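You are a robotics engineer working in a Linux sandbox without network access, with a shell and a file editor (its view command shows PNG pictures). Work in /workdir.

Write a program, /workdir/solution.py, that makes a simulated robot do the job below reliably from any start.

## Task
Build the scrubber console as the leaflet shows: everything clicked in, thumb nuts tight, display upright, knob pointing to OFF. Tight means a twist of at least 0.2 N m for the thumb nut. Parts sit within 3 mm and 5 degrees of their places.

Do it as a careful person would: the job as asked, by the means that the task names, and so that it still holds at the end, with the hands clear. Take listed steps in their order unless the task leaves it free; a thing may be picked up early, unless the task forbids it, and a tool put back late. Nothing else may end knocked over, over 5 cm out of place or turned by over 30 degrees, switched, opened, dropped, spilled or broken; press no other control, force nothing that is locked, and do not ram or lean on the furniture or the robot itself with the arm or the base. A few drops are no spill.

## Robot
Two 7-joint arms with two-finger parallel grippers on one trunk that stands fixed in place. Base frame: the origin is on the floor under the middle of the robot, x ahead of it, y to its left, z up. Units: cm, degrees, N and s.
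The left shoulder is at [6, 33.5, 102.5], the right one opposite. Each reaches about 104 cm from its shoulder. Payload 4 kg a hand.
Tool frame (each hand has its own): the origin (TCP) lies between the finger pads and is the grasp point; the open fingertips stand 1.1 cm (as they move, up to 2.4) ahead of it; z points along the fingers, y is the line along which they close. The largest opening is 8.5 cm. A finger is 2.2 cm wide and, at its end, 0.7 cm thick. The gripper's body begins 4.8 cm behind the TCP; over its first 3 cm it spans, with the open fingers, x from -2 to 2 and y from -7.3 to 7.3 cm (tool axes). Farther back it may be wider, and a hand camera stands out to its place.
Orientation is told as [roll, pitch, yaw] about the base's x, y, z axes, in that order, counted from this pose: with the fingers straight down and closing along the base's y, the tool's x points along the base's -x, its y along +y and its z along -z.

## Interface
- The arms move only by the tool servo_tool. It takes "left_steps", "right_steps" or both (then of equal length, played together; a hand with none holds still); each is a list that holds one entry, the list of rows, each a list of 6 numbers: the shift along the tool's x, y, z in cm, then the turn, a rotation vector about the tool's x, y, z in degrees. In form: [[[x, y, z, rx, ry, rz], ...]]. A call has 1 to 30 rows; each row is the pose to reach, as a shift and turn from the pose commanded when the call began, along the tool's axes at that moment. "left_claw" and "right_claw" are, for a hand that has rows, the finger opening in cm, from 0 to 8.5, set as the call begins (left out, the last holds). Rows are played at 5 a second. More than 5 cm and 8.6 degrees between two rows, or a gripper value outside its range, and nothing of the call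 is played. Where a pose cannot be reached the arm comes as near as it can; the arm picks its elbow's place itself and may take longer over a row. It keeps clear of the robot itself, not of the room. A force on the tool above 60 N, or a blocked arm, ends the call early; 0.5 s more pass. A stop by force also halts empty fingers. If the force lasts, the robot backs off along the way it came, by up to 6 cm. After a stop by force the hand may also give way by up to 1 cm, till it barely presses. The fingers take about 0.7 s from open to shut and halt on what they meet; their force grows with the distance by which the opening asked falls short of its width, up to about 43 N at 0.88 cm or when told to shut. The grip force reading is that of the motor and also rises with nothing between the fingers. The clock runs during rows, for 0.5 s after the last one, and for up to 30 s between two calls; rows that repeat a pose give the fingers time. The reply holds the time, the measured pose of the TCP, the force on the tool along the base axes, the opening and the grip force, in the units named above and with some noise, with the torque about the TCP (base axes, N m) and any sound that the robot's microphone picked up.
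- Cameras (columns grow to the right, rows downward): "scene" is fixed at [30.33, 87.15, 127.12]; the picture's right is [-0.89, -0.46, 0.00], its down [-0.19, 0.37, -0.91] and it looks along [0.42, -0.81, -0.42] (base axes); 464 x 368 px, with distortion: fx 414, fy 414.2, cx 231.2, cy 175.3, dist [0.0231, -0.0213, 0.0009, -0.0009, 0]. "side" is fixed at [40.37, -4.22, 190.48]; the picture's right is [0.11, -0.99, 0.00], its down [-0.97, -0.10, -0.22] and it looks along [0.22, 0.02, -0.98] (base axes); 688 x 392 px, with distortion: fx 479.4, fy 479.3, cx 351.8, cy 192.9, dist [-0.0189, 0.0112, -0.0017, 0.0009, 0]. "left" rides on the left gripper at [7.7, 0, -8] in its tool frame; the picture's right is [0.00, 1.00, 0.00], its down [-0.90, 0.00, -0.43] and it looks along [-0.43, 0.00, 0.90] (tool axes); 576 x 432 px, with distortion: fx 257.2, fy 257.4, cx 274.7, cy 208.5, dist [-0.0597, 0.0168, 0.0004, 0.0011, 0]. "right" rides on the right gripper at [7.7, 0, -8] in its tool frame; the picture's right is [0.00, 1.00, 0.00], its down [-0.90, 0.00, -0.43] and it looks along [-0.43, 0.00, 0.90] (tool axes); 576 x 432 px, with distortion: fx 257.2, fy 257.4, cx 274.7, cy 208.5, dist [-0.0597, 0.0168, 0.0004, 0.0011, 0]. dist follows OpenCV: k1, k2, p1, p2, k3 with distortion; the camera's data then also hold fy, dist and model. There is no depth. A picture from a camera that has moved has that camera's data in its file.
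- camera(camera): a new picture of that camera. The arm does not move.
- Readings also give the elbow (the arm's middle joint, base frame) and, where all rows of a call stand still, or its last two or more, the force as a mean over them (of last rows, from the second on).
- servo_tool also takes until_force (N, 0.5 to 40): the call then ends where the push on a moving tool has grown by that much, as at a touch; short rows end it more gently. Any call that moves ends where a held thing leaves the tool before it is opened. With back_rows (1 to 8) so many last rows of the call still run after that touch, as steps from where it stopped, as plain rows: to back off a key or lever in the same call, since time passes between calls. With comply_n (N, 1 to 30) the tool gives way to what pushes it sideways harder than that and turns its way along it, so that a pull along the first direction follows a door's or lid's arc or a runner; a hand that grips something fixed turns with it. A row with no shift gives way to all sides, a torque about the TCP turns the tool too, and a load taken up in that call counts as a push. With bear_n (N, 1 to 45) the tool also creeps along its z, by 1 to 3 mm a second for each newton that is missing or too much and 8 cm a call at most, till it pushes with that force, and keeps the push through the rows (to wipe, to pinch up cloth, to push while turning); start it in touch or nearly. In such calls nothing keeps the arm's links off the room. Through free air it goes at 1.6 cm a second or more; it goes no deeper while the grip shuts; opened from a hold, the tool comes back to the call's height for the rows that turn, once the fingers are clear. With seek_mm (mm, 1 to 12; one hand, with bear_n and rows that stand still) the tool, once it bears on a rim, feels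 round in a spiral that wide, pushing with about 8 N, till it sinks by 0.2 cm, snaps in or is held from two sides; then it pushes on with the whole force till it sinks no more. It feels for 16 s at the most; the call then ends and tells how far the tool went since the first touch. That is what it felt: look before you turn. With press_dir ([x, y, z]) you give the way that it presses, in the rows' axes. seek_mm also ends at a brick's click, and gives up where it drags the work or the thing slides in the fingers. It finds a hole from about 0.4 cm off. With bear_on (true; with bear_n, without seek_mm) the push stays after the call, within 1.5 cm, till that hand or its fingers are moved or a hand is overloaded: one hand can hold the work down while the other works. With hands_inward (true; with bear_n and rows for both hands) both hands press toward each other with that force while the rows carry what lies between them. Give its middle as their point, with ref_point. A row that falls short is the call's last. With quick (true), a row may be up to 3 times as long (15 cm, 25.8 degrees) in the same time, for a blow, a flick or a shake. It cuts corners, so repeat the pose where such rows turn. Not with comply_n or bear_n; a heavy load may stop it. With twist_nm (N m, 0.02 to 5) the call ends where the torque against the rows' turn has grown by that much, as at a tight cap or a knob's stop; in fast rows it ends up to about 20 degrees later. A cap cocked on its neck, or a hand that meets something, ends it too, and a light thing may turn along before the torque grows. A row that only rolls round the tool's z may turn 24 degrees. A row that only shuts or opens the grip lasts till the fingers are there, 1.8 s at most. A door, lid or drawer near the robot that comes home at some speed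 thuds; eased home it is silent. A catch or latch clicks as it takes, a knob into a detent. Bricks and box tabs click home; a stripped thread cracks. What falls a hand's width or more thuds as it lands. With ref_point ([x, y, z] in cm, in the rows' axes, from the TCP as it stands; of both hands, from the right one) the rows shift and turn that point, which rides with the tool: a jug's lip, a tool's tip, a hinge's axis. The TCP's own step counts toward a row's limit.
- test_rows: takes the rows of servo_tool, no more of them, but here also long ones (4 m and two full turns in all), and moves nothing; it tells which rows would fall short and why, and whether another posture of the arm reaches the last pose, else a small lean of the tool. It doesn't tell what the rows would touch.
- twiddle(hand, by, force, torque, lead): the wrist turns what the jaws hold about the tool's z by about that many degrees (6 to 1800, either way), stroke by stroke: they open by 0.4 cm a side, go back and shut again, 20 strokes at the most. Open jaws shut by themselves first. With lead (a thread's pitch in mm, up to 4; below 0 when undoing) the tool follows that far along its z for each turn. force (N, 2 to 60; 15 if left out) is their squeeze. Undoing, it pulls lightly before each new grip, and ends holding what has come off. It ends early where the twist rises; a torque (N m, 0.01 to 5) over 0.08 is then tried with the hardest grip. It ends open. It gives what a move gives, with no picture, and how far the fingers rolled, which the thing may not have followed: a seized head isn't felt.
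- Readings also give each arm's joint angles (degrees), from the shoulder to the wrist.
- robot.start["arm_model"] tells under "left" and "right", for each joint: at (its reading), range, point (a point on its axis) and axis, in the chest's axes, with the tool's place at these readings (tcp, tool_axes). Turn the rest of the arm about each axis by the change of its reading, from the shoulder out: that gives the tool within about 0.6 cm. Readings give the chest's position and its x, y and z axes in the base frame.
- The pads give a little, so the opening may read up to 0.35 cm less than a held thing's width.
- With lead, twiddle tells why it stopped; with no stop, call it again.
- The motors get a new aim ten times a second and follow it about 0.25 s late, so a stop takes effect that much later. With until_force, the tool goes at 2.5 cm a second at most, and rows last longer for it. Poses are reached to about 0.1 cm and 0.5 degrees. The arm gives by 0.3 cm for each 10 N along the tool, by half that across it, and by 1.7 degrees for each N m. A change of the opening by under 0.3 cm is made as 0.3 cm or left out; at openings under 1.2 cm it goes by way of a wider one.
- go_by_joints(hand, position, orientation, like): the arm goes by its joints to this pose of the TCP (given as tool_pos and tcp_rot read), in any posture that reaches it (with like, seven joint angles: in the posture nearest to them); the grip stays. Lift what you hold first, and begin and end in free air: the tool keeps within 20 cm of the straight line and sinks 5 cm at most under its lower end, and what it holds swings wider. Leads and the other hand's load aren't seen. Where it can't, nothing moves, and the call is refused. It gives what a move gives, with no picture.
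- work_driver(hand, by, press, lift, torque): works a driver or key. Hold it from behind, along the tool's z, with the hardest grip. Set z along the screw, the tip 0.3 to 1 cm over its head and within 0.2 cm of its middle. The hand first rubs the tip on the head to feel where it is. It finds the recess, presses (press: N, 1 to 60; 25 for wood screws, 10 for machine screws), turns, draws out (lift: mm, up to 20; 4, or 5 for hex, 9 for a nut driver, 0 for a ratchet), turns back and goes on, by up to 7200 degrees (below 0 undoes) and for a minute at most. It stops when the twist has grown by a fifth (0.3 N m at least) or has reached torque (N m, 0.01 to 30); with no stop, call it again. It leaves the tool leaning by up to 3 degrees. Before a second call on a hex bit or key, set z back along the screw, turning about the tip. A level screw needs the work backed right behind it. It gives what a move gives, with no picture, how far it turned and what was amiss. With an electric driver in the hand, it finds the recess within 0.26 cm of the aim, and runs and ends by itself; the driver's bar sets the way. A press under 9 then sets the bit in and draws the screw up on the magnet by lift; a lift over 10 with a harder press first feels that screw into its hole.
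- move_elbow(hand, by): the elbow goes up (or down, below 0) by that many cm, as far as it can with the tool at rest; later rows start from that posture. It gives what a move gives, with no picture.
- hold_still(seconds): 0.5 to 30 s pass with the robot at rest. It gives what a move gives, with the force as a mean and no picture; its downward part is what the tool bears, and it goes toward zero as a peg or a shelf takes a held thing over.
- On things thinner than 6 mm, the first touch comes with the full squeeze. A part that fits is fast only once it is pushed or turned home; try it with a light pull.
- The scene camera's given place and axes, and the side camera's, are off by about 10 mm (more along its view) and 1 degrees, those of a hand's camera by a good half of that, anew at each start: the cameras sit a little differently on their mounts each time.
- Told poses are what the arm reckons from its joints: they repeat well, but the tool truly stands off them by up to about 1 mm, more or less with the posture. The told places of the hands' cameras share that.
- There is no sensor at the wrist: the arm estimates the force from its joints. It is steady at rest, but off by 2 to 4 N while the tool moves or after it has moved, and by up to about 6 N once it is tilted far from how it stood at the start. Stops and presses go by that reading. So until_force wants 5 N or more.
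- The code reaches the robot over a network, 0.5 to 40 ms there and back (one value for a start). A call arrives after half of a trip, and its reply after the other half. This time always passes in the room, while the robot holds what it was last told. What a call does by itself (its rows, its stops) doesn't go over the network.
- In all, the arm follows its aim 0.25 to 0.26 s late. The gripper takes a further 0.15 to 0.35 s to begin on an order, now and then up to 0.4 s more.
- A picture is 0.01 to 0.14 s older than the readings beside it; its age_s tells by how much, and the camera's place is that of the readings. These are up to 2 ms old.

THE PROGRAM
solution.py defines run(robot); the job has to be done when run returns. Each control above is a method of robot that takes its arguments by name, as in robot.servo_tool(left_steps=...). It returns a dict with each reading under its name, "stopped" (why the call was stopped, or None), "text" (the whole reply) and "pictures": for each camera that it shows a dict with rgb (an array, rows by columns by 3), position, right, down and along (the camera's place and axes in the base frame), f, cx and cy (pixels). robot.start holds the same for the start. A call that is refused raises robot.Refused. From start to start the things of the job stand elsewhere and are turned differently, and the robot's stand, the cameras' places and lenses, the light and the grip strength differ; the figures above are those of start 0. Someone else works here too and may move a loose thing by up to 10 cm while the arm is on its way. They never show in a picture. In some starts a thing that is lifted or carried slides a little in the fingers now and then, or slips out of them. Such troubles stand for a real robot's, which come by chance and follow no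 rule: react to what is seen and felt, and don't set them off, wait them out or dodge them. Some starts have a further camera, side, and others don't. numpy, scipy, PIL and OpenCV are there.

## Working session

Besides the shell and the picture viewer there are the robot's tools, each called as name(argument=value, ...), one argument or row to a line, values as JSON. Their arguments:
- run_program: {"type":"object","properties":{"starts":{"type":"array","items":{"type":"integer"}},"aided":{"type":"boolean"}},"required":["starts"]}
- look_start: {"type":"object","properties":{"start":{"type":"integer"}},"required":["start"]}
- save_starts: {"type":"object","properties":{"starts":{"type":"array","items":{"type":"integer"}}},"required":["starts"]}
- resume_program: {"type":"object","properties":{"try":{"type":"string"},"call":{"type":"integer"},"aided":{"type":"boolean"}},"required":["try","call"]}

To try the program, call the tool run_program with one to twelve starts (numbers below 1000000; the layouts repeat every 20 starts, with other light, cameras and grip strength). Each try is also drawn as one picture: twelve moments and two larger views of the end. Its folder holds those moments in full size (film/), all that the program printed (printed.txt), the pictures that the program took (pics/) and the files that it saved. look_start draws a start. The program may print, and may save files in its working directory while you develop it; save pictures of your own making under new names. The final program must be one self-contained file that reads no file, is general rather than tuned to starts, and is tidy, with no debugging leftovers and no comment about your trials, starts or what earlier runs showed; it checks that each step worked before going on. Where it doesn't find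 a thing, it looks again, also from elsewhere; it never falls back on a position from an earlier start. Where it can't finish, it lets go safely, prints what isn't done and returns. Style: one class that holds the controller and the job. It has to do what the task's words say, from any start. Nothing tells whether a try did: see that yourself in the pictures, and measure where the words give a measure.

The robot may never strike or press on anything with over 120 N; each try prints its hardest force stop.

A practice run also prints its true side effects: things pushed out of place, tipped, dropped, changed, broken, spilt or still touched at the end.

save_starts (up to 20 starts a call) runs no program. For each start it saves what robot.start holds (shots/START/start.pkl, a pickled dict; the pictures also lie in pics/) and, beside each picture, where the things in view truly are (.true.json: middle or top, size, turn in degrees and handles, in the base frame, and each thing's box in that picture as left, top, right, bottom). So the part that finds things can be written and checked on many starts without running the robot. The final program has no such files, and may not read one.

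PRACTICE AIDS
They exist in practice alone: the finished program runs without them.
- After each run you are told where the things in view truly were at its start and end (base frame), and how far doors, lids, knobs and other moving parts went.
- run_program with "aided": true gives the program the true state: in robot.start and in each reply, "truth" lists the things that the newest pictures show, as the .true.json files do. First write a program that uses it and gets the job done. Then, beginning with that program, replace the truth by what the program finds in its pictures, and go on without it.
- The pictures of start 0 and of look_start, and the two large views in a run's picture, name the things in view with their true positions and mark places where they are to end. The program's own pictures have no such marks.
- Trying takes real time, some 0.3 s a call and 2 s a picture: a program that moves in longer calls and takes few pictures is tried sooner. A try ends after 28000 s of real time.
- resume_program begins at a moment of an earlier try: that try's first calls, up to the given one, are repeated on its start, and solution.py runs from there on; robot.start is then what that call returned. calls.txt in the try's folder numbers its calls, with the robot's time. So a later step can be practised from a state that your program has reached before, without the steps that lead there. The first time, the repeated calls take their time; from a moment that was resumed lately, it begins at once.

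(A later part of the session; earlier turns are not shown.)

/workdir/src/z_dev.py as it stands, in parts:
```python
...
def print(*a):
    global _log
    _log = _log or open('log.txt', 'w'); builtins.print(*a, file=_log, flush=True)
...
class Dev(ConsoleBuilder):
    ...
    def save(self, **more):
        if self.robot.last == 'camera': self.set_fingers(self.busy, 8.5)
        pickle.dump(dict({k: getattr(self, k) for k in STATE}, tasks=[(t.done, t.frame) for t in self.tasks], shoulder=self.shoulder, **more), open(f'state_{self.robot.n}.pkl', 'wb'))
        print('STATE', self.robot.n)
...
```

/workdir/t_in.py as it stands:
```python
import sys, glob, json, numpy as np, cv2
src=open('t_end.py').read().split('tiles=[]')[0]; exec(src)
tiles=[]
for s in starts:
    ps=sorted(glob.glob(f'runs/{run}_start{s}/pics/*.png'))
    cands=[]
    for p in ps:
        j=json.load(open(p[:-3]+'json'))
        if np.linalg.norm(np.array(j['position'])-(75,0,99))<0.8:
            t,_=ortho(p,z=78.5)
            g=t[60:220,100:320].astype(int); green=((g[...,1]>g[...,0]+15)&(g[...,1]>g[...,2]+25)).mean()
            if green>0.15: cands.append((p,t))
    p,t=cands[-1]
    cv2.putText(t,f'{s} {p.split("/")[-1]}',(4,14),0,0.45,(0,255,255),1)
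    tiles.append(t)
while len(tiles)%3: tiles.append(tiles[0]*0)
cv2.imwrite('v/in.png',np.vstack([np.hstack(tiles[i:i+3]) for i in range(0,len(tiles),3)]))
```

run_program(
  starts=[93,94,95,96,97,98,99,100,105,107,109,110],
  aided=false,
)

```text
start 93: the program ran to its end; ended at 1285 s after 605 calls; force stops 0; side effects: none; picture: runs/049_start93/film.png
truly, at the start (base frame, cm): relay board middle [82.1, -32.5, 75.2], turned -125.0 degrees; console fascia middle [83.9, 31.1, 75.0], turned -102.0 degrees; plug-in relay middle [66.2, 22.5, 75.3], turned -100.0 degrees; plug-in relay middle [56.4, 8.9, 75.3], turned -120.0 degrees; cartridge fuse middle [53.5, 25.5, 75.2], turned -74.0 degrees; cartridge fuse middle [58.0, 37.1, 75.2], turned -101.0 degrees; cartridge fuse middle [59.0, 19.0, 75.2], turned -132.0 degrees; thumb nut middle [68.9, -23.2, 74.7], turned -92.0 degrees; thumb nut middle [68.4, -27.7, 74.7], turned -99.0 degrees; push button middle [54.5, -19.4, 75.2], turned -115.0 degrees; push button middle [62.3, -22.9, 75.2], turned -106.0 degrees; push button middle [56.8, -32.3, 75.2], turned -106.0 degrees; signal lens middle [53.7, -10.7, 75.3], turned -63.0 degrees; signal lens middle [71.1, -18.3, 75.3], turned -98.0 degrees; stop button middle [68.2, -37.4, 76.0], turned -54.0 degrees; hour display middle [61.1, -0.9, 75.0], turned -95.0 degrees
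truly, at the end (base frame, cm): relay board middle [75.9, -0.1, 77.1], turned -90.0 degrees; console fascia middle [76.0, -0.1, 81.0], turned -90.0 degrees; plug-in relay middle [73.8, 5.3, 77.7], turned -90.0 degrees; plug-in relay middle [78.1, 5.3, 77.7], turned -91.0 degrees; cartridge fuse middle [79.0, -5.1, 77.6], turned -90.0 degrees; cartridge fuse middle [75.9, -5.1, 77.6], turned -90.0 degrees; cartridge fuse middle [72.8, -5.1, 77.6], turned -90.0 degrees; thumb nut middle [76.8, -11.4, 81.3], turned -114.0 degrees; thumb nut middle [76.8, 11.2, 81.3], turned -166.0 degrees; push button middle [71.5, 9.1, 80.6], turned -95.0 degrees; push button middle [71.5, 4.5, 80.6], turned -86.0 degrees; push button middle [71.5, -4.7, 80.6], turned 51.0 degrees; signal lens middle [81.4, 7.9, 80.7], turned -43.0 degrees; signal lens middle [81.4, -8.1, 80.7], turned -7.0 degrees; stop button middle [75.2, -0.1, 81.8], turned -24.0 degrees; hour display middle [81.0, -0.1, 80.6], turned -90.0 degrees
The purple lens: it has slipped out of the fingers.
The white button: it has slipped out of the fingers.
The console is built.

start 94: the program ran to its end; ended at 1087 s after 523 calls; force stops 0; side effects: none; picture: runs/049_start94/film.png
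truly, at the start (base frame, cm): relay board middle [83.3, -27.2, 75.2], turned -71.0 degrees; console fascia middle [87.2, 33.1, 75.0], turned -105.0 degrees; plug-in relay middle [56.3, 12.7, 75.3], turned -58.0 degrees; plug-in relay middle [61.8, 11.1, 75.3], turned -74.0 degrees; cartridge fuse middle [69.8, 28.6, 75.2], turned -68.0 degrees; cartridge fuse middle [59.4, 37.4, 75.2], turned -63.0 degrees; cartridge fuse middle [55.7, 25.9, 75.2], turned -86.0 degrees; thumb nut middle [69.0, -25.9, 74.7], turned -79.0 degrees; thumb nut middle [66.8, -21.1, 74.7], turned -97.0 degrees; push button middle [54.2, -31.6, 75.2], turned -95.0 degrees; push button middle [56.7, -23.6, 75.2], turned -106.0 degrees; push button middle [69.3, -44.7, 75.2], turned -107.0 degrees; signal lens middle [71.2, -18.4, 75.3], turned -103.0 degrees; signal lens middle [57.3, -9.2, 75.3], turned -69.0 degrees; stop button middle [66.8, -33.2, 76.0], turned -111.0 degrees; hour display middle [57.2, 2.7, 75.0], turned -106.0 degrees
truly, at the end (base frame, cm): relay board middle [75.9, 0.0, 77.1], turned -90.0 degrees; console fascia middle [76.0, 0.0, 81.0], turned -90.0 degrees; plug-in relay middle [78.0, 5.4, 77.7], turned -90.0 degrees; plug-in relay middle [73.8, 5.4, 77.7], turned -90.0 degrees; cartridge fuse middle [79.0, -5.0, 77.6], turned -90.0 degrees; cartridge fuse middle [75.9, -5.0, 77.6], turned -90.0 degrees; cartridge fuse middle [72.8, -5.0, 77.6], turned -90.0 degrees; thumb nut middle [76.8, 11.3, 81.3], turned -73.0 degrees; thumb nut middle [76.8, -11.3, 81.3], turned -122.0 degrees; push button middle [71.5, 9.2, 80.6], turned -55.0 degrees; push button middle [71.5, 4.6, 80.6], turned -86.0 degrees; push button middle [71.5, -4.6, 80.6], turned -77.0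 degrees; signal lens middle [81.4, 8.0, 80.7], turned -83.0 degrees; signal lens middle [81.4, -8.0, 80.7], turned -79.0 degrees; stop button middle [75.2, 0.0, 81.8], turned -80.0 degrees; hour display middle [81.0, 0.0, 80.6], turned -90.0 degrees
The red fuse: the fingers did not get hold of it.
The console is built.

start 95: the program ran to its end; ended at 1201 s after 572 calls; force stops 0; side effects: none; picture: runs/049_start95/film.png
truly, at the start (base frame, cm): relay board middle [91.3, -30.8, 75.2], turned -68.0 degrees; console fascia middle [83.1, 33.2, 75.0], turned -93.0 degrees; plug-in relay middle [70.6, 22.5, 75.3], turned -77.0 degrees; plug-in relay middle [55.6, 18.0, 75.3], turned -117.0 degrees; cartridge fuse middle [70.2, 35.6, 75.2], turned -90.0 degrees; cartridge fuse middle [71.1, 43.3, 75.2], turned -57.0 degrees; cartridge fuse middle [61.2, 17.5, 75.2], turned -124.0 degrees; thumb nut middle [75.0, -20.5, 74.7], turned -115.0 degrees; thumb nut middle [76.9, -34.4, 74.7], turned -94.0 degrees; push button middle [66.1, -23.6, 75.2], turned -91.0 degrees; push button middle [72.2, -28.3, 75.2], turned -129.0 degrees; push button middle [56.2, -33.8, 75.2], turned -86.0 degrees; signal lens middle [67.1, -19.0, 75.3], turned -81.0 degrees; signal lens middle [60.4, -16.3, 75.3], turned -100.0 degrees; stop button middle [66.3, -35.8, 76.0], turned -120.0 degrees; hour display middle [58.6, -1.3, 75.0], turned -90.0 degrees
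truly, at the end (base frame, cm): relay board middle [75.9, 0.0, 77.1], turned -90.0 degrees; console fascia middle [75.9, 0.0, 81.0], turned -90.0 degrees; plug-in relay middle [73.8, 5.4, 77.7], turned -90.0 degrees; plug-in relay middle [78.0, 5.4, 77.7], turned -90.0 degrees; cartridge fuse middle [79.0, -5.0, 77.6], turned -90.0 degrees; cartridge fuse middle [75.9, -5.0, 77.6], turned -90.0 degrees; cartridge fuse middle [72.8, -5.0, 77.6], turned -90.0 degrees; thumb nut middle [76.7, -11.3, 81.3], turned -137.0 degrees; thumb nut middle [76.8, 11.3, 81.3], turned -96.0 degrees; push button middle [71.4, 9.2, 80.6], turned -71.0 degrees; push button middle [71.4, 4.6, 80.6], turned -98.0 degrees; push button middle [71.4, -4.6, 80.6], turned -77.0 degrees; signal lens middle [81.3, 8.0, 80.7], turned -77.0 degrees; signal lens middle [81.3, -8.0, 80.7], turned -100.0 degrees; stop button middle [75.1, 0.0, 81.8], turned -49.0 degrees; hour display middle [80.9, 0.0, 80.6], turned -90.0 degrees
The green button: it has slipped out of the fingers.
The green button: it has slipped out of the fingers.
The console is built.

start 96: the program ran to its end; ended at 1112 s after 540 calls; force stops 0; side effects: none; picture: runs/049_start96/film.png
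truly, at the start (base frame, cm): relay board middle [80.3, -30.0, 75.2], turned -85.0 degrees; console fascia middle [77.5, 34.8, 75.0], turned -80.0 degrees; plug-in relay middle [60.1, 8.6, 75.3], turned -89.0 degrees; plug-in relay middle [61.9, 17.6, 75.3], turned -110.0 degrees; cartridge fuse middle [64.1, 29.1, 75.2], turned -78.0 degrees; cartridge fuse middle [58.6, 34.7, 75.2], turned -109.0 degrees; cartridge fuse middle [54.0, 23.3, 75.2], turned -81.0 degrees; thumb nut middle [69.3, -23.1, 74.7], turned -108.0 degrees; thumb nut middle [70.5, -30.3, 74.7], turned -78.0 degrees; push button middle [57.9, -31.7, 75.2], turned -69.0 degrees; push button middle [59.9, -22.7, 75.2], turned -102.0 degrees; push button middle [70.3, -37.2, 75.2], turned -82.0 degrees; signal lens middle [62.8, -15.9, 75.3], turned -118.0 degrees; signal lens middle [57.2, -16.0, 75.3], turned -92.0 degrees; stop button middle [81.4, -43.7, 76.0], turned -98.0 degrees; hour display middle [55.7, -1.0, 75.0], turned -69.0 degrees
truly, at the end (base frame, cm): relay board middle [76.0, 0.0, 77.1], turned -90.0 degrees; console fascia middle [75.9, 0.0, 81.0], turned -90.0 degrees; plug-in relay middle [78.1, 5.4, 77.7], turned -91.0 degrees; plug-in relay middle [73.9, 5.4, 77.7], turned -90.0 degrees; cartridge fuse middle [79.1, -5.0, 77.6], turned -90.0 degrees; cartridge fuse middle [76.0, -5.0, 77.6], turned -90.0 degrees; cartridge fuse middle [72.9, -5.0, 77.6], turned -90.0 degrees; thumb nut middle [76.7, -11.3, 81.3], turned -134.0 degrees; thumb nut middle [76.8, 11.3, 81.3], turned -49.0 degrees; push button middle [71.5, 9.2, 80.6], turned -29.0 degrees; push button middle [71.5, 4.6, 80.6], turned -82.0 degrees; push button middle [71.4, -4.6, 80.6], turned -61.0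 degrees; signal lens middle [81.4, 8.0, 80.7], turned -99.0 degrees; signal lens middle [81.3, -8.0, 80.7], turned -92.0 degrees; stop button middle [75.1, 0.0, 81.8], turned -57.0 degrees; hour display middle [80.9, 0.0, 80.6], turned -90.0 degrees
The nut: it has slipped out of the fingers.
The knob: it has slipped out of the fingers.
The console is built.

start 97: the program ran to its end; ended at 1086 s after 528 calls; force stops 0; side effects: none; picture: runs/049_start97/film.png
truly, at the start (base frame, cm): relay board middle [79.2, -27.5, 75.2], turned -83.0 degrees; console fascia middle [78.0, 36.2, 75.0], turned -72.0 degrees; plug-in relay middle [55.9, 8.7, 75.3], turned -67.0 degrees; plug-in relay middle [62.0, 14.8, 75.3], turned -99.0 degrees; cartridge fuse middle [59.6, 32.8, 75.2], turned -58.0 degrees; cartridge fuse middle [55.2, 36.1, 75.2], turned -76.0 degrees; cartridge fuse middle [56.5, 26.7, 75.2], turned -83.0 degrees; thumb nut middle [64.4, -18.8, 74.7], turned -123.0 degrees; thumb nut middle [68.6, -26.7, 74.7], turned -118.0 degrees; push button middle [54.1, -24.1, 75.2], turned -91.0 degrees; push button middle [61.3, -28.6, 75.2], turned -89.0 degrees; push button middle [65.7, -39.7, 75.2], turned -54.0 degrees; signal lens middle [53.8, -7.9, 75.3], turned -75.0 degrees; signal lens middle [61.2, -3.0, 75.3], turned -85.0 degrees; stop button middle [81.0, -41.6, 76.0], turned -77.0 degrees; hour display middle [56.6, -0.2, 75.0], turned -93.0 degrees
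truly, at the end (base frame, cm): relay board middle [75.9, -0.1, 77.1], turned -90.0 degrees; console fascia middle [75.9, 0.0, 81.0], turned -90.0 degrees; plug-in relay middle [78.0, 5.3, 77.7], turned -90.0 degrees; plug-in relay middle [73.8, 5.3, 77.7], turned -90.0 degrees; cartridge fuse middle [79.0, -5.1, 77.6], turned -90.0 degrees; cartridge fuse middle [75.9, -5.1, 77.6], turned -91.0 degrees; cartridge fuse middle [72.8, -5.1, 77.6], turned -91.0 degrees; thumb nut middle [76.7, -11.4, 81.3], turned -152.0 degrees; thumb nut middle [76.8, 11.2, 81.3], turned -129.0 degrees; push button middle [71.4, 9.2, 80.6], turned -60.0 degrees; push button middle [71.4, 4.6, 80.6], turned -68.0 degrees; push button middle [71.4, -4.6, 80.6], turned -23.0 degrees; signal lens middle [81.3, 8.0, 80.7], turned -54.0 degrees; signal lens middle [81.3, -8.0, 80.7], turned -96.0 degrees; stop button middle [75.1, 0.0, 81.8], turned -36.0 degrees; hour display middle [80.9, 0.0, 80.6], turned -90.0 degrees
The relay: the fingers did not get hold of it.
The console is built.

start 98: the program ran to its end; ended at 1239 s after 583 calls; force stops 0; side effects: none; picture: runs/049_start98/film.png
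truly, at the start (base frame, cm): relay board middle [86.9, -32.2, 75.2], turned -74.0 degrees; console fascia middle [77.7, 33.6, 75.0], turned -92.0 degrees; plug-in relay middle [56.5, 10.4, 75.3], turned -102.0 degrees; plug-in relay middle [62.4, 10.4, 75.3], turned -113.0 degrees; cartridge fuse middle [59.0, 19.2, 75.2], turned -95.0 degrees; cartridge fuse middle [61.9, 41.3, 75.2], turned -85.0 degrees; cartridge fuse middle [54.2, 19.9, 75.2], turned -118.0 degrees; thumb nut middle [74.1, -27.0, 74.7], turned -109.0 degrees; thumb nut middle [66.5, -32.7, 74.7], turned -121.0 degrees; push button middle [53.4, -27.0, 75.2], turned -82.0 degrees; push button middle [61.0, -29.5, 75.2], turned -83.0 degrees; push button middle [73.0, -34.4, 75.2], turned -101.0 degrees; signal lens middle [54.3, -7.7, 75.3], turned -107.0 degrees; signal lens middle [61.0, -9.5, 75.3], turned -121.0 degrees; stop button middle [71.4, -43.4, 76.0], turned -58.0 degrees; hour display middle [56.4, 1.4, 75.0], turned -66.0 degrees
truly, at the end (base frame, cm): relay board middle [75.9, 0.0, 77.1], turned -90.0 degrees; console fascia middle [76.0, 0.0, 81.0], turned -90.0 degrees; plug-in relay middle [78.1, 5.4, 77.7], turned -91.0 degrees; plug-in relay middle [73.9, 5.4, 77.7], turned -90.0 degrees; cartridge fuse middle [79.0, -5.0, 77.6], turned -90.0 degrees; cartridge fuse middle [72.8, -5.0, 77.6], turned -91.0 degrees; thumb nut middle [76.8, -11.3, 81.3], turned -134.0 degrees; thumb nut middle [76.8, 11.3, 81.3], turned -125.0 degrees; push button middle [71.5, 9.1, 80.6], turned -110.0 degrees; push button middle [71.5, 4.5, 80.6], turned 156.0 degrees; push button middle [71.5, -4.7, 80.6], turned -80.0 degrees; signal lens middle [81.4, 8.0, 80.7], turned -87.0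 degrees; signal lens middle [81.4, -8.0, 80.7], turned -121.0 degrees; stop button middle [75.2, 0.0, 81.8], turned -18.0 degrees; hour display middle [81.0, 0.0, 80.6], turned -90.0 degrees; water knob middle [71.5, -9.3, 81.7], turned -90.0 degrees
The blue button: it has slipped out of the fingers.
The green button: it has slipped out of the fingers.
The console is built.

start 99: the program ran to its end; ended at 1071 s after 504 calls; force stops 0; side effects: none; picture: runs/049_start99/film.png
truly, at the start (base frame, cm): relay board middle [81.9, -34.6, 75.2], turned -119.0 degrees; console fascia middle [79.4, 36.4, 75.0], turned -92.0 degrees; plug-in relay middle [58.0, 11.1, 75.3], turned -44.0 degrees; plug-in relay middle [64.4, 26.7, 75.3], turned -102.0 degrees; cartridge fuse middle [64.0, 32.4, 75.2], turned -86.0 degrees; cartridge fuse middle [62.9, 37.6, 75.2], turned -85.0 degrees; cartridge fuse middle [57.0, 21.3, 75.2], turned -128.0 degrees; thumb nut middle [71.2, -19.3, 74.7], turned -118.0 degrees; thumb nut middle [66.0, -28.9, 74.7], turned -100.0 degrees; push button middle [53.9, -19.7, 75.2], turned -93.0 degrees; push button middle [55.5, -14.8, 75.2], turned -100.0 degrees; push button middle [58.4, -29.0, 75.2], turned -107.0 degrees; signal lens middle [62.5, -16.2, 75.3], turned -112.0 degrees; signal lens middle [63.1, -11.7, 75.3], turned -78.0 degrees; stop button middle [65.4, -37.2, 76.0], turned -93.0 degrees; hour display middle [56.1, 0.0, 75.0], turned -71.0 degrees
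truly, at the end (base frame, cm): relay board middle [75.9, -0.1, 77.1], turned -90.0 degrees; console fascia middle [75.9, 0.0, 81.0], turned -90.0 degrees; plug-in relay middle [73.8, 5.3, 77.7], turned -90.0 degrees; cartridge fuse middle [79.0, -5.1, 77.6], turned -90.0 degrees; cartridge fuse middle [75.9, -5.1, 77.6], turned -90.0 degrees; cartridge fuse middle [72.8, -5.1, 77.6], turned -90.0 degrees; thumb nut middle [76.7, -11.4, 81.3], turned -138.0 degrees; thumb nut middle [76.8, 11.2, 81.3], turned -99.0 degrees; push button middle [71.4, 9.2, 80.6], turned -73.0 degrees; push button middle [71.4, 4.6, 80.6], turned -90.0 degrees; push button middle [71.4, -4.6, 80.6], turned -86.0 degrees; signal lens middle [81.3, 8.0, 80.7], turned -93.0 degrees; signal lens middle [81.3, -8.0, 80.7], turned -79.0 degrees; stop button middle [75.1, 0.0, 81.8], turned -63.0 degrees; hour display middle [80.9, 0.0, 80.6], turned -90.0 degrees; water knob middle [71.4, -9.2, 81.7], turned -90.0 degrees
The console is built.

start 100: the program ran to its end; ended at 1029 s after 493 calls; force stops 0; side effects: none; picture: runs/049_start100/film.png
truly, at the start (base frame, cm): relay board middle [84.4, -31.6, 75.2], turned -108.0 degrees; console fascia middle [77.4, 34.1, 75.0], turned -108.0 degrees; plug-in relay middle [58.2, 11.8, 75.3], turned -110.0 degrees; plug-in relay middle [62.4, 19.4, 75.3], turned -74.0 degrees; cartridge fuse middle [61.6, 34.6, 75.2], turned -82.0 degrees; cartridge fuse middle [56.6, 32.0, 75.2], turned -100.0 degrees; cartridge fuse middle [56.9, 23.7, 75.2], turned -105.0 degrees; thumb nut middle [67.5, -18.5, 74.7], turned -119.0 degrees; thumb nut middle [54.8, -24.8, 74.7], turned -101.0 degrees; push button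 middle [60.7, -29.9, 75.2], turned -128.0 degrees; push button middle [61.4, -23.1, 75.2], turned -99.0 degrees; push button middle [71.8, -38.3, 75.2], turned -51.0 degrees; signal lens middle [62.5, -16.1, 75.3], turned -98.0 degrees; signal lens middle [53.9, -7.2, 75.3], turned -64.0 degrees; stop button middle [70.8, -29.5, 76.0], turned -82.0 degrees; hour display middle [57.0, 1.8, 75.0], turned -76.0 degrees
truly, at the end (base frame, cm): relay board middle [75.9, 0.0, 77.1], turned -90.0 degrees; console fascia middle [75.9, 0.1, 81.0], turned -90.0 degrees; plug-in relay middle [78.0, 5.4, 77.7], turned -90.0 degrees; plug-in relay middle [73.8, 5.4, 77.7], turned -90.0 degrees; cartridge fuse middle [79.0, -5.0, 77.6], turned -90.0 degrees; cartridge fuse middle [75.9, -5.0, 77.6], turned -90.0 degrees; cartridge fuse middle [72.8, -5.0, 77.6], turned -90.0 degrees; thumb nut middle [76.7, -11.3, 81.3], turned 159.0 degrees; thumb nut middle [76.8, 11.3, 81.3], turned -95.0 degrees; push button middle [71.4, 9.3, 80.6], turned -77.0 degrees; push button middle [71.4, 4.7, 80.6], turned -78.0 degrees; push button middle [71.4, -4.5, 80.6], turned -31.0 degrees; signal lens middle [81.3, 8.1, 80.7], turned -78.0 degrees; signal lens middle [81.3, -7.9, 80.7], turned -75.0 degrees; stop button middle [75.1, 0.1, 81.8], turned -51.0 degrees; hour display middle [80.9, 0.1, 80.6], turned -90.0 degrees
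The console is built.

start 105: the program ran to its end; ended at 1073 s after 510 calls; force stops 0; side effects: none; picture: runs/049_start105/film.png
truly, at the start (base frame, cm): relay board middle [82.1, -33.7, 75.2], turned -110.0 degrees; console fascia middle [76.9, 32.4, 75.0], turned -104.0 degrees; plug-in relay middle [60.7, 12.9, 75.3], turned -79.0 degrees; plug-in relay middle [55.6, 18.1, 75.3], turned -100.0 degrees; cartridge fuse middle [61.9, 34.6, 75.2], turned -100.0 degrees; cartridge fuse middle [62.9, 30.4, 75.2], turned -91.0 degrees; cartridge fuse middle [61.5, 24.7, 75.2], turned -122.0 degrees; thumb nut middle [69.3, -19.2, 74.7], turned -110.0 degrees; thumb nut middle [71.4, -25.2, 74.7], turned -80.0 degrees; push button middle [55.0, -25.7, 75.2], turned -86.0 degrees; push button middle [61.3, -26.2, 75.2], turned -58.0 degrees; push button middle [54.5, -33.8, 75.2], turned -123.0 degrees; signal lens middle [56.6, -16.2, 75.3], turned -85.0 degrees; signal lens middle [59.6, -7.7, 75.3], turned -114.0 degrees; stop button middle [69.2, -38.5, 76.0], turned -58.0 degrees; hour display middle [57.5, 1.2, 75.0], turned -95.0 degrees
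truly, at the end (base frame, cm): relay board middle [75.9, -0.1, 77.1], turned -90.0 degrees; console fascia middle [75.9, -0.1, 81.0], turned -90.0 degrees; plug-in relay middle [73.8, 5.3, 77.7], turned -90.0 degrees; plug-in relay middle [78.0, 5.3, 77.7], turned -91.0 degrees; cartridge fuse middle [79.0, -5.1, 77.6], turned -90.0 degrees; cartridge fuse middle [75.9, -5.1, 77.6], turned -90.0 degrees; cartridge fuse middle [72.8, -5.1, 77.6], turned -90.0 degrees; thumb nut middle [76.7, -11.4, 81.3], turned -134.0 degrees; thumb nut middle [76.8, 11.2, 81.3], turned -92.0 degrees; push button middle [71.4, 9.1, 80.6], turned -45.0 degrees; push button middle [71.4, 4.5, 80.6], turned -38.0 degrees; push button middle [71.5, -4.7, 80.6], turned -103.0 degrees; signal lens middle [81.3, 7.9, 80.7], turned -65.0 degrees; signal lens middle [81.4, -8.1, 80.7], turned -124.0 degrees; stop button middle [75.1, -0.1, 81.8], turned -27.0 degrees; hour display middle [80.9, -0.1, 80.6], turned -90.0 degrees
The console is built.

start 107: the program ran to its end; ended at 1054 s after 501 calls; force stops 0; side effects: none; picture: runs/049_start107/film.png
truly, at the start (base frame, cm): relay board middle [82.9, -29.4, 75.2], turned -102.0 degrees; console fascia middle [74.9, 33.1, 75.0], turned -86.0 degrees; plug-in relay middle [60.2, 10.3, 75.3], turned -97.0 degrees; plug-in relay middle [61.9, 20.7, 75.3], turned -95.0 degrees; cartridge fuse middle [62.1, 29.9, 75.2], turned -96.0 degrees; cartridge fuse middle [53.5, 35.6, 75.2], turned -81.0 degrees; cartridge fuse middle [55.3, 18.1, 75.2], turned -90.0 degrees; thumb nut middle [72.9, -27.5, 74.7], turned -87.0 degrees; thumb nut middle [67.4, -18.9, 74.7], turned -100.0 degrees; push button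 middle [66.2, -30.4, 75.2], turned -89.0 degrees; push button middle [60.8, -27.7, 75.2], turned -115.0 degrees; push button middle [63.6, -36.7, 75.2], turned -54.0 degrees; signal lens middle [55.6, -8.3, 75.3], turned -88.0 degrees; signal lens middle [61.8, -1.1, 75.3], turned -108.0 degrees; stop button middle [70.8, -40.1, 76.0], turned -118.0 degrees; hour display middle [56.4, 1.6, 75.0], turned -94.0 degrees
truly, at the end (base frame, cm): relay board middle [75.9, -0.1, 77.1], turned -90.0 degrees; console fascia middle [75.9, 0.0, 81.0], turned -90.0 degrees; plug-in relay middle [73.8, 5.3, 77.7], turned -90.0 degrees; plug-in relay middle [78.0, 5.3, 77.7], turned -90.0 degrees; cartridge fuse middle [79.0, -5.1, 77.6], turned -90.0 degrees; cartridge fuse middle [72.8, -5.1, 77.6], turned -90.0 degrees; thumb nut middle [76.8, 11.2, 81.3], turned -96.0 degrees; thumb nut middle [76.7, -11.4, 81.3], turned -172.0 degrees; push button middle [71.4, 9.2, 80.6], turned -49.0 degrees; push button middle [71.4, 4.6, 80.6], turned -105.0 degrees; push button middle [71.4, -4.6, 80.6], turned -35.0 degrees; signal lens middle [81.3, 7.9, 80.7], turned -67.0 degrees; signal lens middle [81.3, -8.1, 80.7], turned -118.0 degrees; stop button middle [75.1, 0.0, 81.8], turned -77.0 degrees; hour display middle [80.9, -0.1, 80.6], turned -90.0 degrees; water knob middle [71.4, -9.2, 81.7], turned -90.0 degrees
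The console is built.

start 109: the program ran to its end; ended at 1079 s after 502 calls; force stops 0; side effects: none; picture: runs/049_start109/film.png
truly, at the start (base frame, cm): relay board middle [80.1, -31.9, 75.2], turned -114.0 degrees; console fascia middle [74.5, 31.3, 75.0], turned -83.0 degrees; plug-in relay middle [55.5, 10.9, 75.3], turned -49.0 degrees; plug-in relay middle [60.6, 20.9, 75.3], turned -91.0 degrees; cartridge fuse middle [53.2, 24.3, 75.2], turned -62.0 degrees; cartridge fuse middle [54.7, 36.6, 75.2], turned -74.0 degrees; cartridge fuse middle [58.3, 27.4, 75.2], turned -99.0 degrees; thumb nut middle [65.0, -26.0, 74.7], turned -104.0 degrees; thumb nut middle [67.3, -33.1, 74.7], turned -100.0 degrees; push button middle [55.1, -24.8, 75.2], turned -83.0 degrees; push button middle [53.6, -19.6, 75.2], turned -98.0 degrees; push button middle [60.4, -35.5, 75.2], turned -84.0 degrees; signal lens middle [69.2, -18.5, 75.3], turned -97.0 degrees; signal lens middle [61.7, -17.5, 75.3], turned -83.0 degrees; stop button middle [66.5, -42.4, 76.0], turned -103.0 degrees; hour display middle [60.1, -1.1, 75.0], turned -56.0 degrees
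truly, at the end (base frame, cm): relay board middle [75.9, 0.0, 77.1], turned -90.0 degrees; console fascia middle [75.9, 0.0, 81.0], turned -90.0 degrees; plug-in relay middle [78.0, 5.4, 77.7], turned -89.0 degrees; plug-in relay middle [73.8, 5.4, 77.7], turned -90.0 degrees; cartridge fuse middle [79.0, -5.0, 77.6], turned -89.0 degrees; cartridge fuse middle [75.9, -5.0, 77.6], turned -90.0 degrees; cartridge fuse middle [72.8, -5.0, 77.6], turned -90.0 degrees; thumb nut middle [76.7, -11.3, 81.3], turned -128.0 degrees; thumb nut middle [76.7, 11.3, 81.3], turned -100.0 degrees; push button middle [71.4, 9.2, 80.6], turned -53.0 degrees; push button middle [71.4, 4.6, 80.6], turned -88.0 degrees; push button middle [71.4, -4.6, 80.6], turned -64.0 degrees; signal lens middle [81.3, 8.0, 80.7], turned -76.0 degrees; signal lens middle [81.3, -8.0, 80.7], turned -83.0 degrees; stop button middle [75.1, 0.0, 81.8], turned -63.0 degrees; hour display middle [80.9, 0.0, 80.6], turned -90.0 degrees
The console is built.

start 110: the program ran to its end; ended at 1074 s after 525 calls; force stops 0; side effects: none; picture: runs/049_start110/film.png
truly, at the start (base frame, cm): relay board middle [82.2, -34.4, 75.2], turned -73.0 degrees; console fascia middle [74.6, 34.8, 75.0], turned -81.0 degrees; plug-in relay middle [54.6, 8.2, 75.3], turned -86.0 degrees; plug-in relay middle [62.0, 10.8, 75.3], turned -113.0 degrees; cartridge fuse middle [54.6, 32.0, 75.2], turned -87.0 degrees; cartridge fuse middle [54.9, 39.1, 75.2], turned -123.0 degrees; cartridge fuse middle [58.0, 23.8, 75.2], turned -76.0 degrees; thumb nut middle [77.5, -20.2, 74.7], turned -67.0 degrees; thumb nut middle [65.8, -23.6, 74.7], turned -99.0 degrees; push button middle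 [55.3, -29.4, 75.2], turned -94.0 degrees; push button middle [59.9, -23.9, 75.2], turned -82.0 degrees; push button middle [58.3, -36.5, 75.2], turned -98.0 degrees; signal lens middle [58.9, -18.6, 75.3], turned -120.0 degrees; signal lens middle [59.1, -11.9, 75.3], turned -84.0 degrees; stop button middle [68.4, -36.8, 76.0], turned -97.0 degrees; hour display middle [60.1, -0.4, 75.0], turned -89.0 degrees
truly, at the end (base frame, cm): relay board middle [76.0, 0.0, 77.1], turned -90.0 degrees; console fascia middle [76.0, 0.0, 81.0], turned -90.0 degrees; plug-in relay middle [78.1, 5.4, 77.7], turned -90.0 degrees; plug-in relay middle [73.9, 5.4, 77.7], turned -90.0 degrees; cartridge fuse middle [79.1, -5.0, 77.6], turned -90.0 degrees; cartridge fuse middle [76.0, -5.0, 77.6], turned -90.0 degrees; cartridge fuse middle [72.9, -5.0, 77.6], turned -90.0 degrees; thumb nut middle [76.7, -11.3, 81.3], turned -87.0 degrees; thumb nut middle [76.8, 11.3, 81.3], turned -101.0 degrees; push button middle [71.5, 9.2, 80.6], turned -54.0 degrees; push button middle [71.5, 4.6, 80.6], turned -62.0 degrees; push button middle [71.5, -4.6, 80.6], turned -118.0 degrees; signal lens middle [81.4, 8.0, 80.7], turned -99.0 degrees; signal lens middle [81.4, -8.0, 80.7], turned -84.0 degrees; stop button middle [75.2, 0.0, 81.8], turned -67.0 degrees; hour display middle [81.0, 0.0, 80.6], turned -90.0 degrees
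The white button: the fingers did not get hold of it.
The console is built.
```

```bash
cd /workdir && cmp solution.py cand_049.py && python t_in.py 049 93 94 95 96 97 98 99 100 105 107 109 110 && python t_end.py 049 93 94 95 96 97 98 99 100 105 107 109 110; ls -la v/in.png v/end.png; wc solution.py
```

```text
-rw-r--r-- 1 agent agent 1489379 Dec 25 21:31 v/end.png
-rw-r--r-- 1 agent agent 2114260 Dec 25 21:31 v/in.png
 1619 10853 86420 solution.py
```

View /workdir/v/in.png

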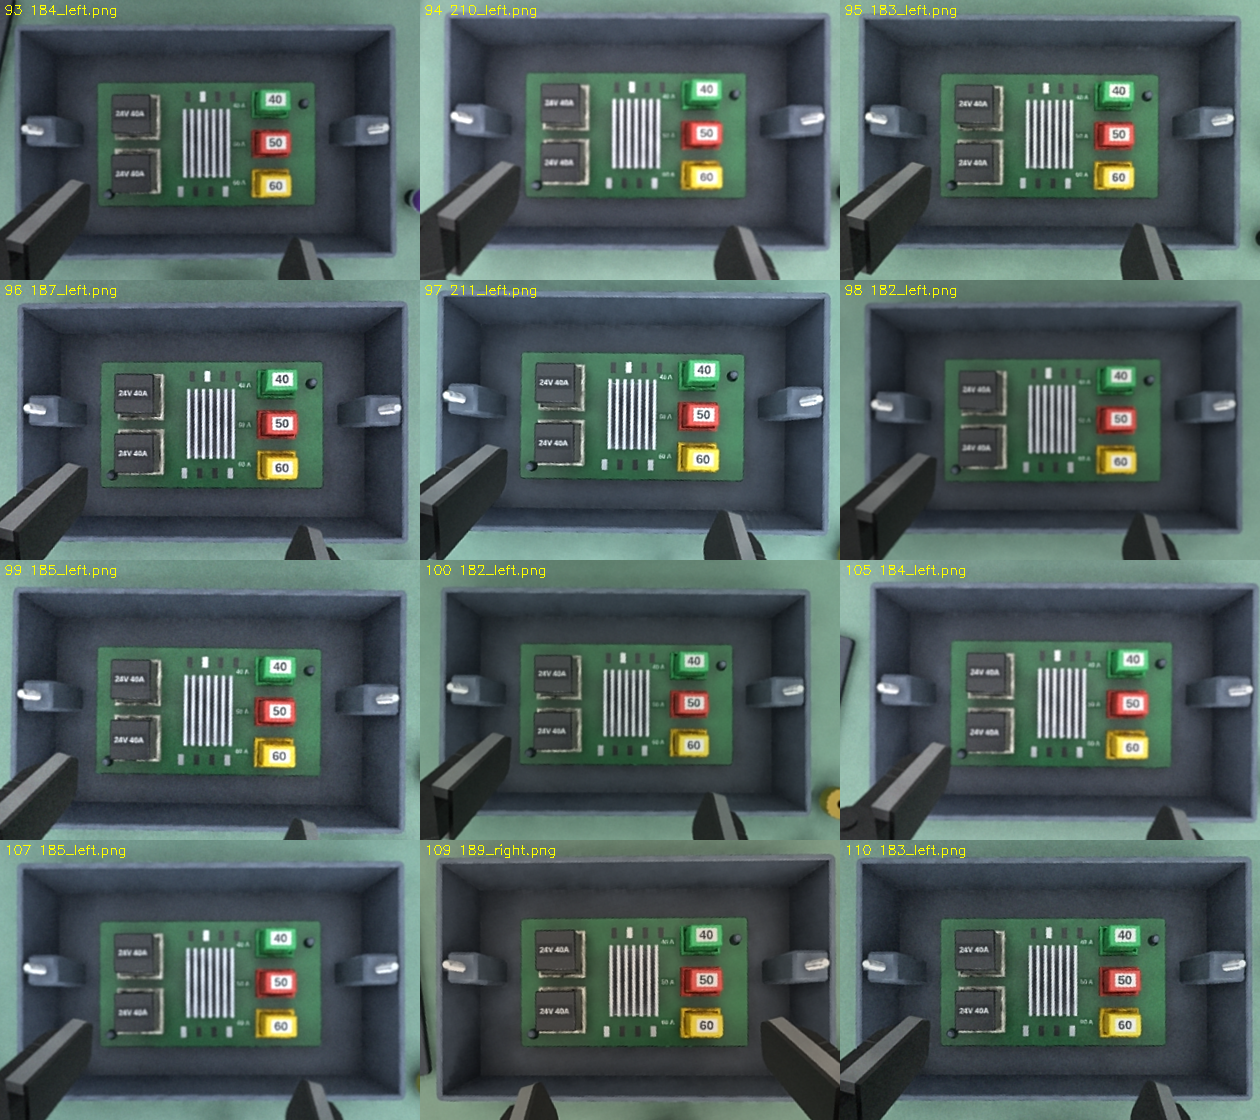

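View /workdir/v/end.png

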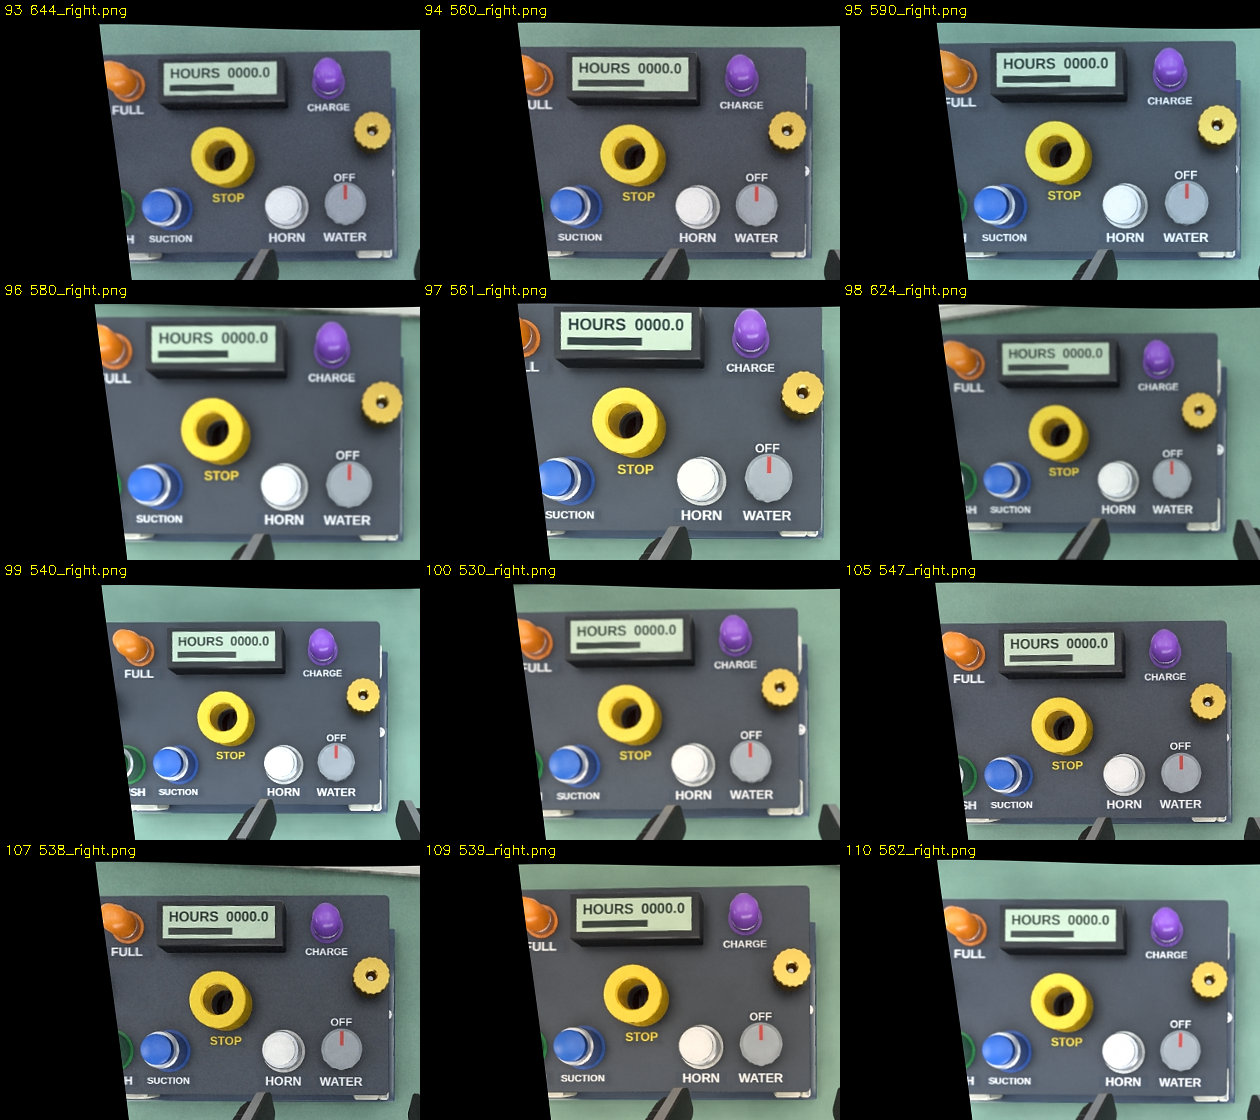

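```bash
cd /workdir && cat t_end.py | head -30; ls; ls -d */ | head -50
```

```text
import sys, glob, json, numpy as np, cv2
run=sys.argv[1]; starts=sys.argv[2:]
def ortho(png, z=81.9, x0=66,x1=86,y0=-15,y1=15,s=14):
    j=json.load(open(png[:-3]+'json')); im=cv2.imread(png)
    xs=np.arange(x1,x0,-1/s); ys=np.arange(y1,y0,-1/s)
    P=np.stack(np.meshgrid(xs,ys,indexing='ij')+[np.full((len(xs),len(ys)),z)],-1) if False else np.dstack([*np.meshgrid(xs,ys,indexing='ij'),np.full((len(xs),len(ys)),z)])
    d=P-np.array(j['position']); R=np.array([j['right'],j['down'],j['along']]); c=d@R.T
    u,v=c[...,0]/c[...,2],c[...,1]/c[...,2]; k=j.get('dist',[0]*5); r=u*u+v*v; f=1+k[0]*r+k[1]*r*r
    return cv2.remap(im,(j['f']*u*f+j['cx']).astype('f4'),(j.get('fy',j['f'])*v*f+j['cy']).astype('f4'),cv2.INTER_CUBIC), j
tiles=[]
for s in starts:
    ps=sorted(glob.glob(f'runs/{run}_start{s}/pics/*.png'))
    best=None
    for p in ps[::-1][:12]:
        j=json.load(open(p[:-3]+'json'))
        if abs(j['position'][0]-69.5)<1.2 and abs(j['position'][1]+9.2)<1 and j['position'][2]>93: best=p;break
    t,_=ortho(best or ps[-1], z=82.0)
    cv2.putText(t,f'{s} {(best or ps[-1]).split("/")[-1]}',(4,14),0,0.45,(0,255,255),1)
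    tiles.append(t)
while len(tiles)%3: tiles.append(tiles[0]*0)
cv2.imwrite('v/end.png',np.vstack([np.hstack(tiles[i:i+3]) for i in range(0,len(tiles),3)]))
base.py
cal0.pkl
calib.py
cals.pkl
cand_045.py
cand_048.py
cand_049.py
cfg.json
dev.py
ed.py
efit.py
ex1.py
ex2.py
ex3.py
ex4.py
ex5.py
exp.py
exp_drop.py
final_031.py
final_045.py
final_048.py
g1.py
lg.sh
meas.py
mk.sh
mkf.sh
mont.py
ortho_all.py
pdata.pkl
pics
prof.py
runs
sec.sh
shots
sm.sh
solution.py
src
src_bak_1020
src_bak_1030
src_bak_1300
src_bak_1450
src_bak_1715
src_bak_2005
start0
t1.py
t_big.py
t_bright.py
t_cal.py
t_cal2.py
t_cal3.py
t_cal4.py
t_close.py
t_common.py
t_det.py
t_end.py
t_fall.py
t_fall2.py
t_fp.py
t_gap.py
t_in.py
t_kn.py
t_knob.py
t_loose.py
t_one.py
t_out.py
t_ov.py
t_p.py
t_pdata.py
t_print.py
t_print2.py
t_rel.py
t_rep.py
t_res.py
t_sc.py
t_sl.py
t_slid.py
t_slips.py
t_snap.py
t_tw.py
t_v2.py
t_vac.py
v
pics/
runs/
shots/
src/
src_bak_1020/
src_bak_1030/
src_bak_1300/
src_bak_1450/
src_bak_1715/
src_bak_2005/
start0/
v/
```

```bash
cd /workdir && grep -nE "open\(|pickle|imwrite|imread|\.save|truth|import |TODO|debug|start [0-9]|trial" solution.py; grep -c "^class " solution.py; grep -n "^class \|^def " solution.py; sed -n 1,40p solution.py
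```

```text
7:from itertools import product
8:from types import SimpleNamespace as Record
10:import cv2
11:import numpy as np
12:from scipy import fft
13:from scipy.ndimage import zoom as zoom_array
14:from scipy.optimize import least_squares
15:from scipy.spatial.transform import Rotation
2
29:def disc(r, x=0.0, y=0.0):
37:def oblong(w, h, x=0.0, y=0.0):
53:def block(outline, z0, z1, colour, taper=1.0, edges='top'):
63:def decal(outline, z, colour, edges='top'):
68:def solid(colour, blocks, symmetry):
90:def make_solids():
161:def pose(position=(0, 0, 0), turn=(0, 0, 0)):
169:def shifted(frame, shift):
174:def carry(frame, points):
178:def inverse(frame):
182:def turn_of(frame):
186:def yaw_of(frame):
190:def lean_of(frame):
194:def wrap(angle, period=360):
198:def apart(one, other):
203:def between(start, goal, step, turn):
211:def beside(points, outline):
217:def blocks_near(points, things, distance):
225:def gaps(points, things, limit=1.0):
234:def crowding(points, things):
240:def rise(points, things, margin, floor=BENCH_Z):
248:def make_view(picture, correction):
267:def project(view, points, frame=None):
279:def back_project(view, pixel, z):
286:def pixels_per_cm(view, point):
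290:def misfit(view, colour):
304:def sharpness(view):
313:def fill(image, pixels, value):
317:def draw(view, shape, frame, corner=(0, 0), size=None, zoom=1.0):
335:def cut(image, corner, size):
341:def grow(mask, by):
345:def unexplained(view, things):
355:def middle_of(shape, frame):
359:def match(view, shape, frames, behind, leeway, edge_weight=0):
402:def best(matches):
406:def patches(view, shape, colours, behind, z):
420:def hide(view, shape, frame, margin=3):
424:def follow_pointer(view, frame):
440:def reads_reversed(view, part, scale=40):
455:def candidates(view, kind, behind):
475:def overlap(one, other):
481:def outweighs(old, new):
487:def vacant(view, part):
493:def spot(view, kinds, known):
513:def fallen_poses(shape, point, step):
527:def strays(view, shape, behind, points):
534:def examine(views, behinds, shape, point):
550:def find_edges(view, shape, frame, camera, reach):
583:def fit_edges(views, shape, place, spread, reaches):
611:def edge_reaches(shape):
616:def refine(view, shape, frame, spread, reaches=(3, 2, 1.5), axes=None):
630:def find_plate(view, shape, behind):
644:def find_housing(view):
655:def calibrate(views, sightings):
682:def fingertip(width):
687:def gripper_boxes(width):
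698:def gripper_mask(view, width, margin):
706:def gripper_points(width):
715:def attitude(heading, tilt):
720:def tilt_of(tool):
724:def route(start, goal):
729:def grip_pose(grip, heading, tilt):
737:def grip(width, low, ahead=0.4, headings=range(-90, 91, 10)):
745:def task(kind, carrier, at, z, entry, hold, rests=None):
754:def leaflet():
778:def toppled(part):
783:class Setback(Exception):
787:class ConsoleBuilder:
1618:def run(robot):
"""Builds the scrubber console in the order of its leaflet.

Everything is found with the hand cameras, by fitting simple solid models to the pictures.
Units are cm, degrees and N. A pose is a 4 x 4 matrix. A part's own frame has its origin in the
middle of its foot and z up; on the finished console x runs to the reader's right and y away.
"""
from itertools import product
from types import SimpleNamespace as Record

import cv2
import numpy as np
from scipy import fft
from scipy.ndimage import zoom as zoom_array
from scipy.optimize import least_squares
from scipy.spatial.transform import Rotation

# ---------------------------------------------------------------- the parts

BENCH_Z, BENCH_X, BENCH_Y, LEAFLET_X = 74.0, (50.3, 100.0), 68.0, 89.0
COLOURS = {
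    'bench': (125, 160, 138), 'slate': (79, 86, 92), 'rim': (105, 116, 127), 'board': (68, 131, 84),
    'yellow': (232, 208, 70), 'brass': (218, 190, 86), 'red': (202, 74, 66), 'green': (68, 168, 94),
    'blue': (68, 112, 194), 'purple': (144, 97, 196), 'orange': (231, 154, 70),
    'white': (222, 225, 220), 'grey': (166, 175, 174), 'black': (64, 68, 66), 'dark': (30, 30, 24),
    'screen': (191, 213, 183), 'cream': (203, 208, 187), 'chrome': (180, 191, 184), 'steel': (64, 72, 79),
}


def disc(r, x=0.0, y=0.0):
    """A circle, as points with their outward normals."""
    a = np.linspace(0, 2 * np.pi, 16 if r < 0.5 else 32, endpoint=False)
    normals = np.c_[np.cos(a), np.sin(a)]
    points = normals * r + (x, y)
    return Record(centre=np.array([x, y]), half=np.zeros(2), r=r, corners=points, points=points, normals=normals)


def oblong(w, h, x=0.0, y=0.0):
    """A rectangle, as its corners and as points along its sides with their outward normals."""
    half = np.array([w, h]) / 2
    points, normals = [], []
```

```bash
cd /workdir && ls runs/049_start93 runs/049_start93/film; ls runs | tail -30; for s in 93 94 95 96 97 98 99 100 105 107 109 110; do echo "== $s"; cat runs/049_start$s/printed.txt; done
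```

```text
runs/049_start93:
calls.txt
film
film.png
pics
printed.txt
solution.py

runs/049_start93/film:
00_0s.png
01_41s.png
02_97s.png
03_137s.png
04_198s.png
05_281s.png
06_444s.png
07_617s.png
08_762s.png
09_894s.png
10_1104s.png
11_1285s.png
047_start2030
047_start2031
047_start2032
047_start2033
047_start2034
047_start2035
048_start81
048_start82
048_start83
048_start84
048_start85
048_start86
048_start87
048_start88
048_start89
048_start90
048_start91
048_start92
049_start100
049_start105
049_start107
049_start109
049_start110
049_start93
049_start94
049_start95
049_start96
049_start97
049_start98
049_start99
== 93
The purple lens: it has slipped out of the fingers.
The white button: it has slipped out of the fingers.
The console is built.
== 94
The red fuse: the fingers did not get hold of it.
The console is built.
== 95
The green button: it has slipped out of the fingers.
The green button: it has slipped out of the fingers.
The console is built.
== 96
The nut: it has slipped out of the fingers.
The knob: it has slipped out of the fingers.
The console is built.
== 97
The relay: the fingers did not get hold of it.
The console is built.
== 98
The blue button: it has slipped out of the fingers.
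The green button: it has slipped out of the fingers.
The console is built.
== 99
The console is built.
== 100
The console is built.
== 105
The console is built.
== 107
The console is built.
== 109
The console is built.
== 110
The white button: the fingers did not get hold of it.
The console is built.
```

```bash
cd /workdir && python - <<'E'
from PIL import Image, ImageDraw
import glob
ss=[93,94,95,96,97,98,99,100,105,107,109,110]
print(Image.open('runs/049_start93/film.png').size)
ims=[Image.open(sorted(glob.glob(f'runs/049_start{s}/film/*.png'))[-1]).convert('RGB') for s in ss]
print(ims[0].size)
w,h=ims[0].size
W=480;H=int(h*W/w)
out=Image.new('RGB',(W*3,H*4))
for i,(s,im) in enumerate(zip(ss,ims)):
    t=im.resize((W,H)); ImageDraw.Draw(t).text((4,4),str(s),fill=(255,255,0)); out.paste(t,(W*(i%3),H*(i//3)))
out.save('v/last049.png')
E
cmp solution.py runs/049_start93/solution.py && echo same
```

```text
(1280, 1000)
(640, 400)
same
```

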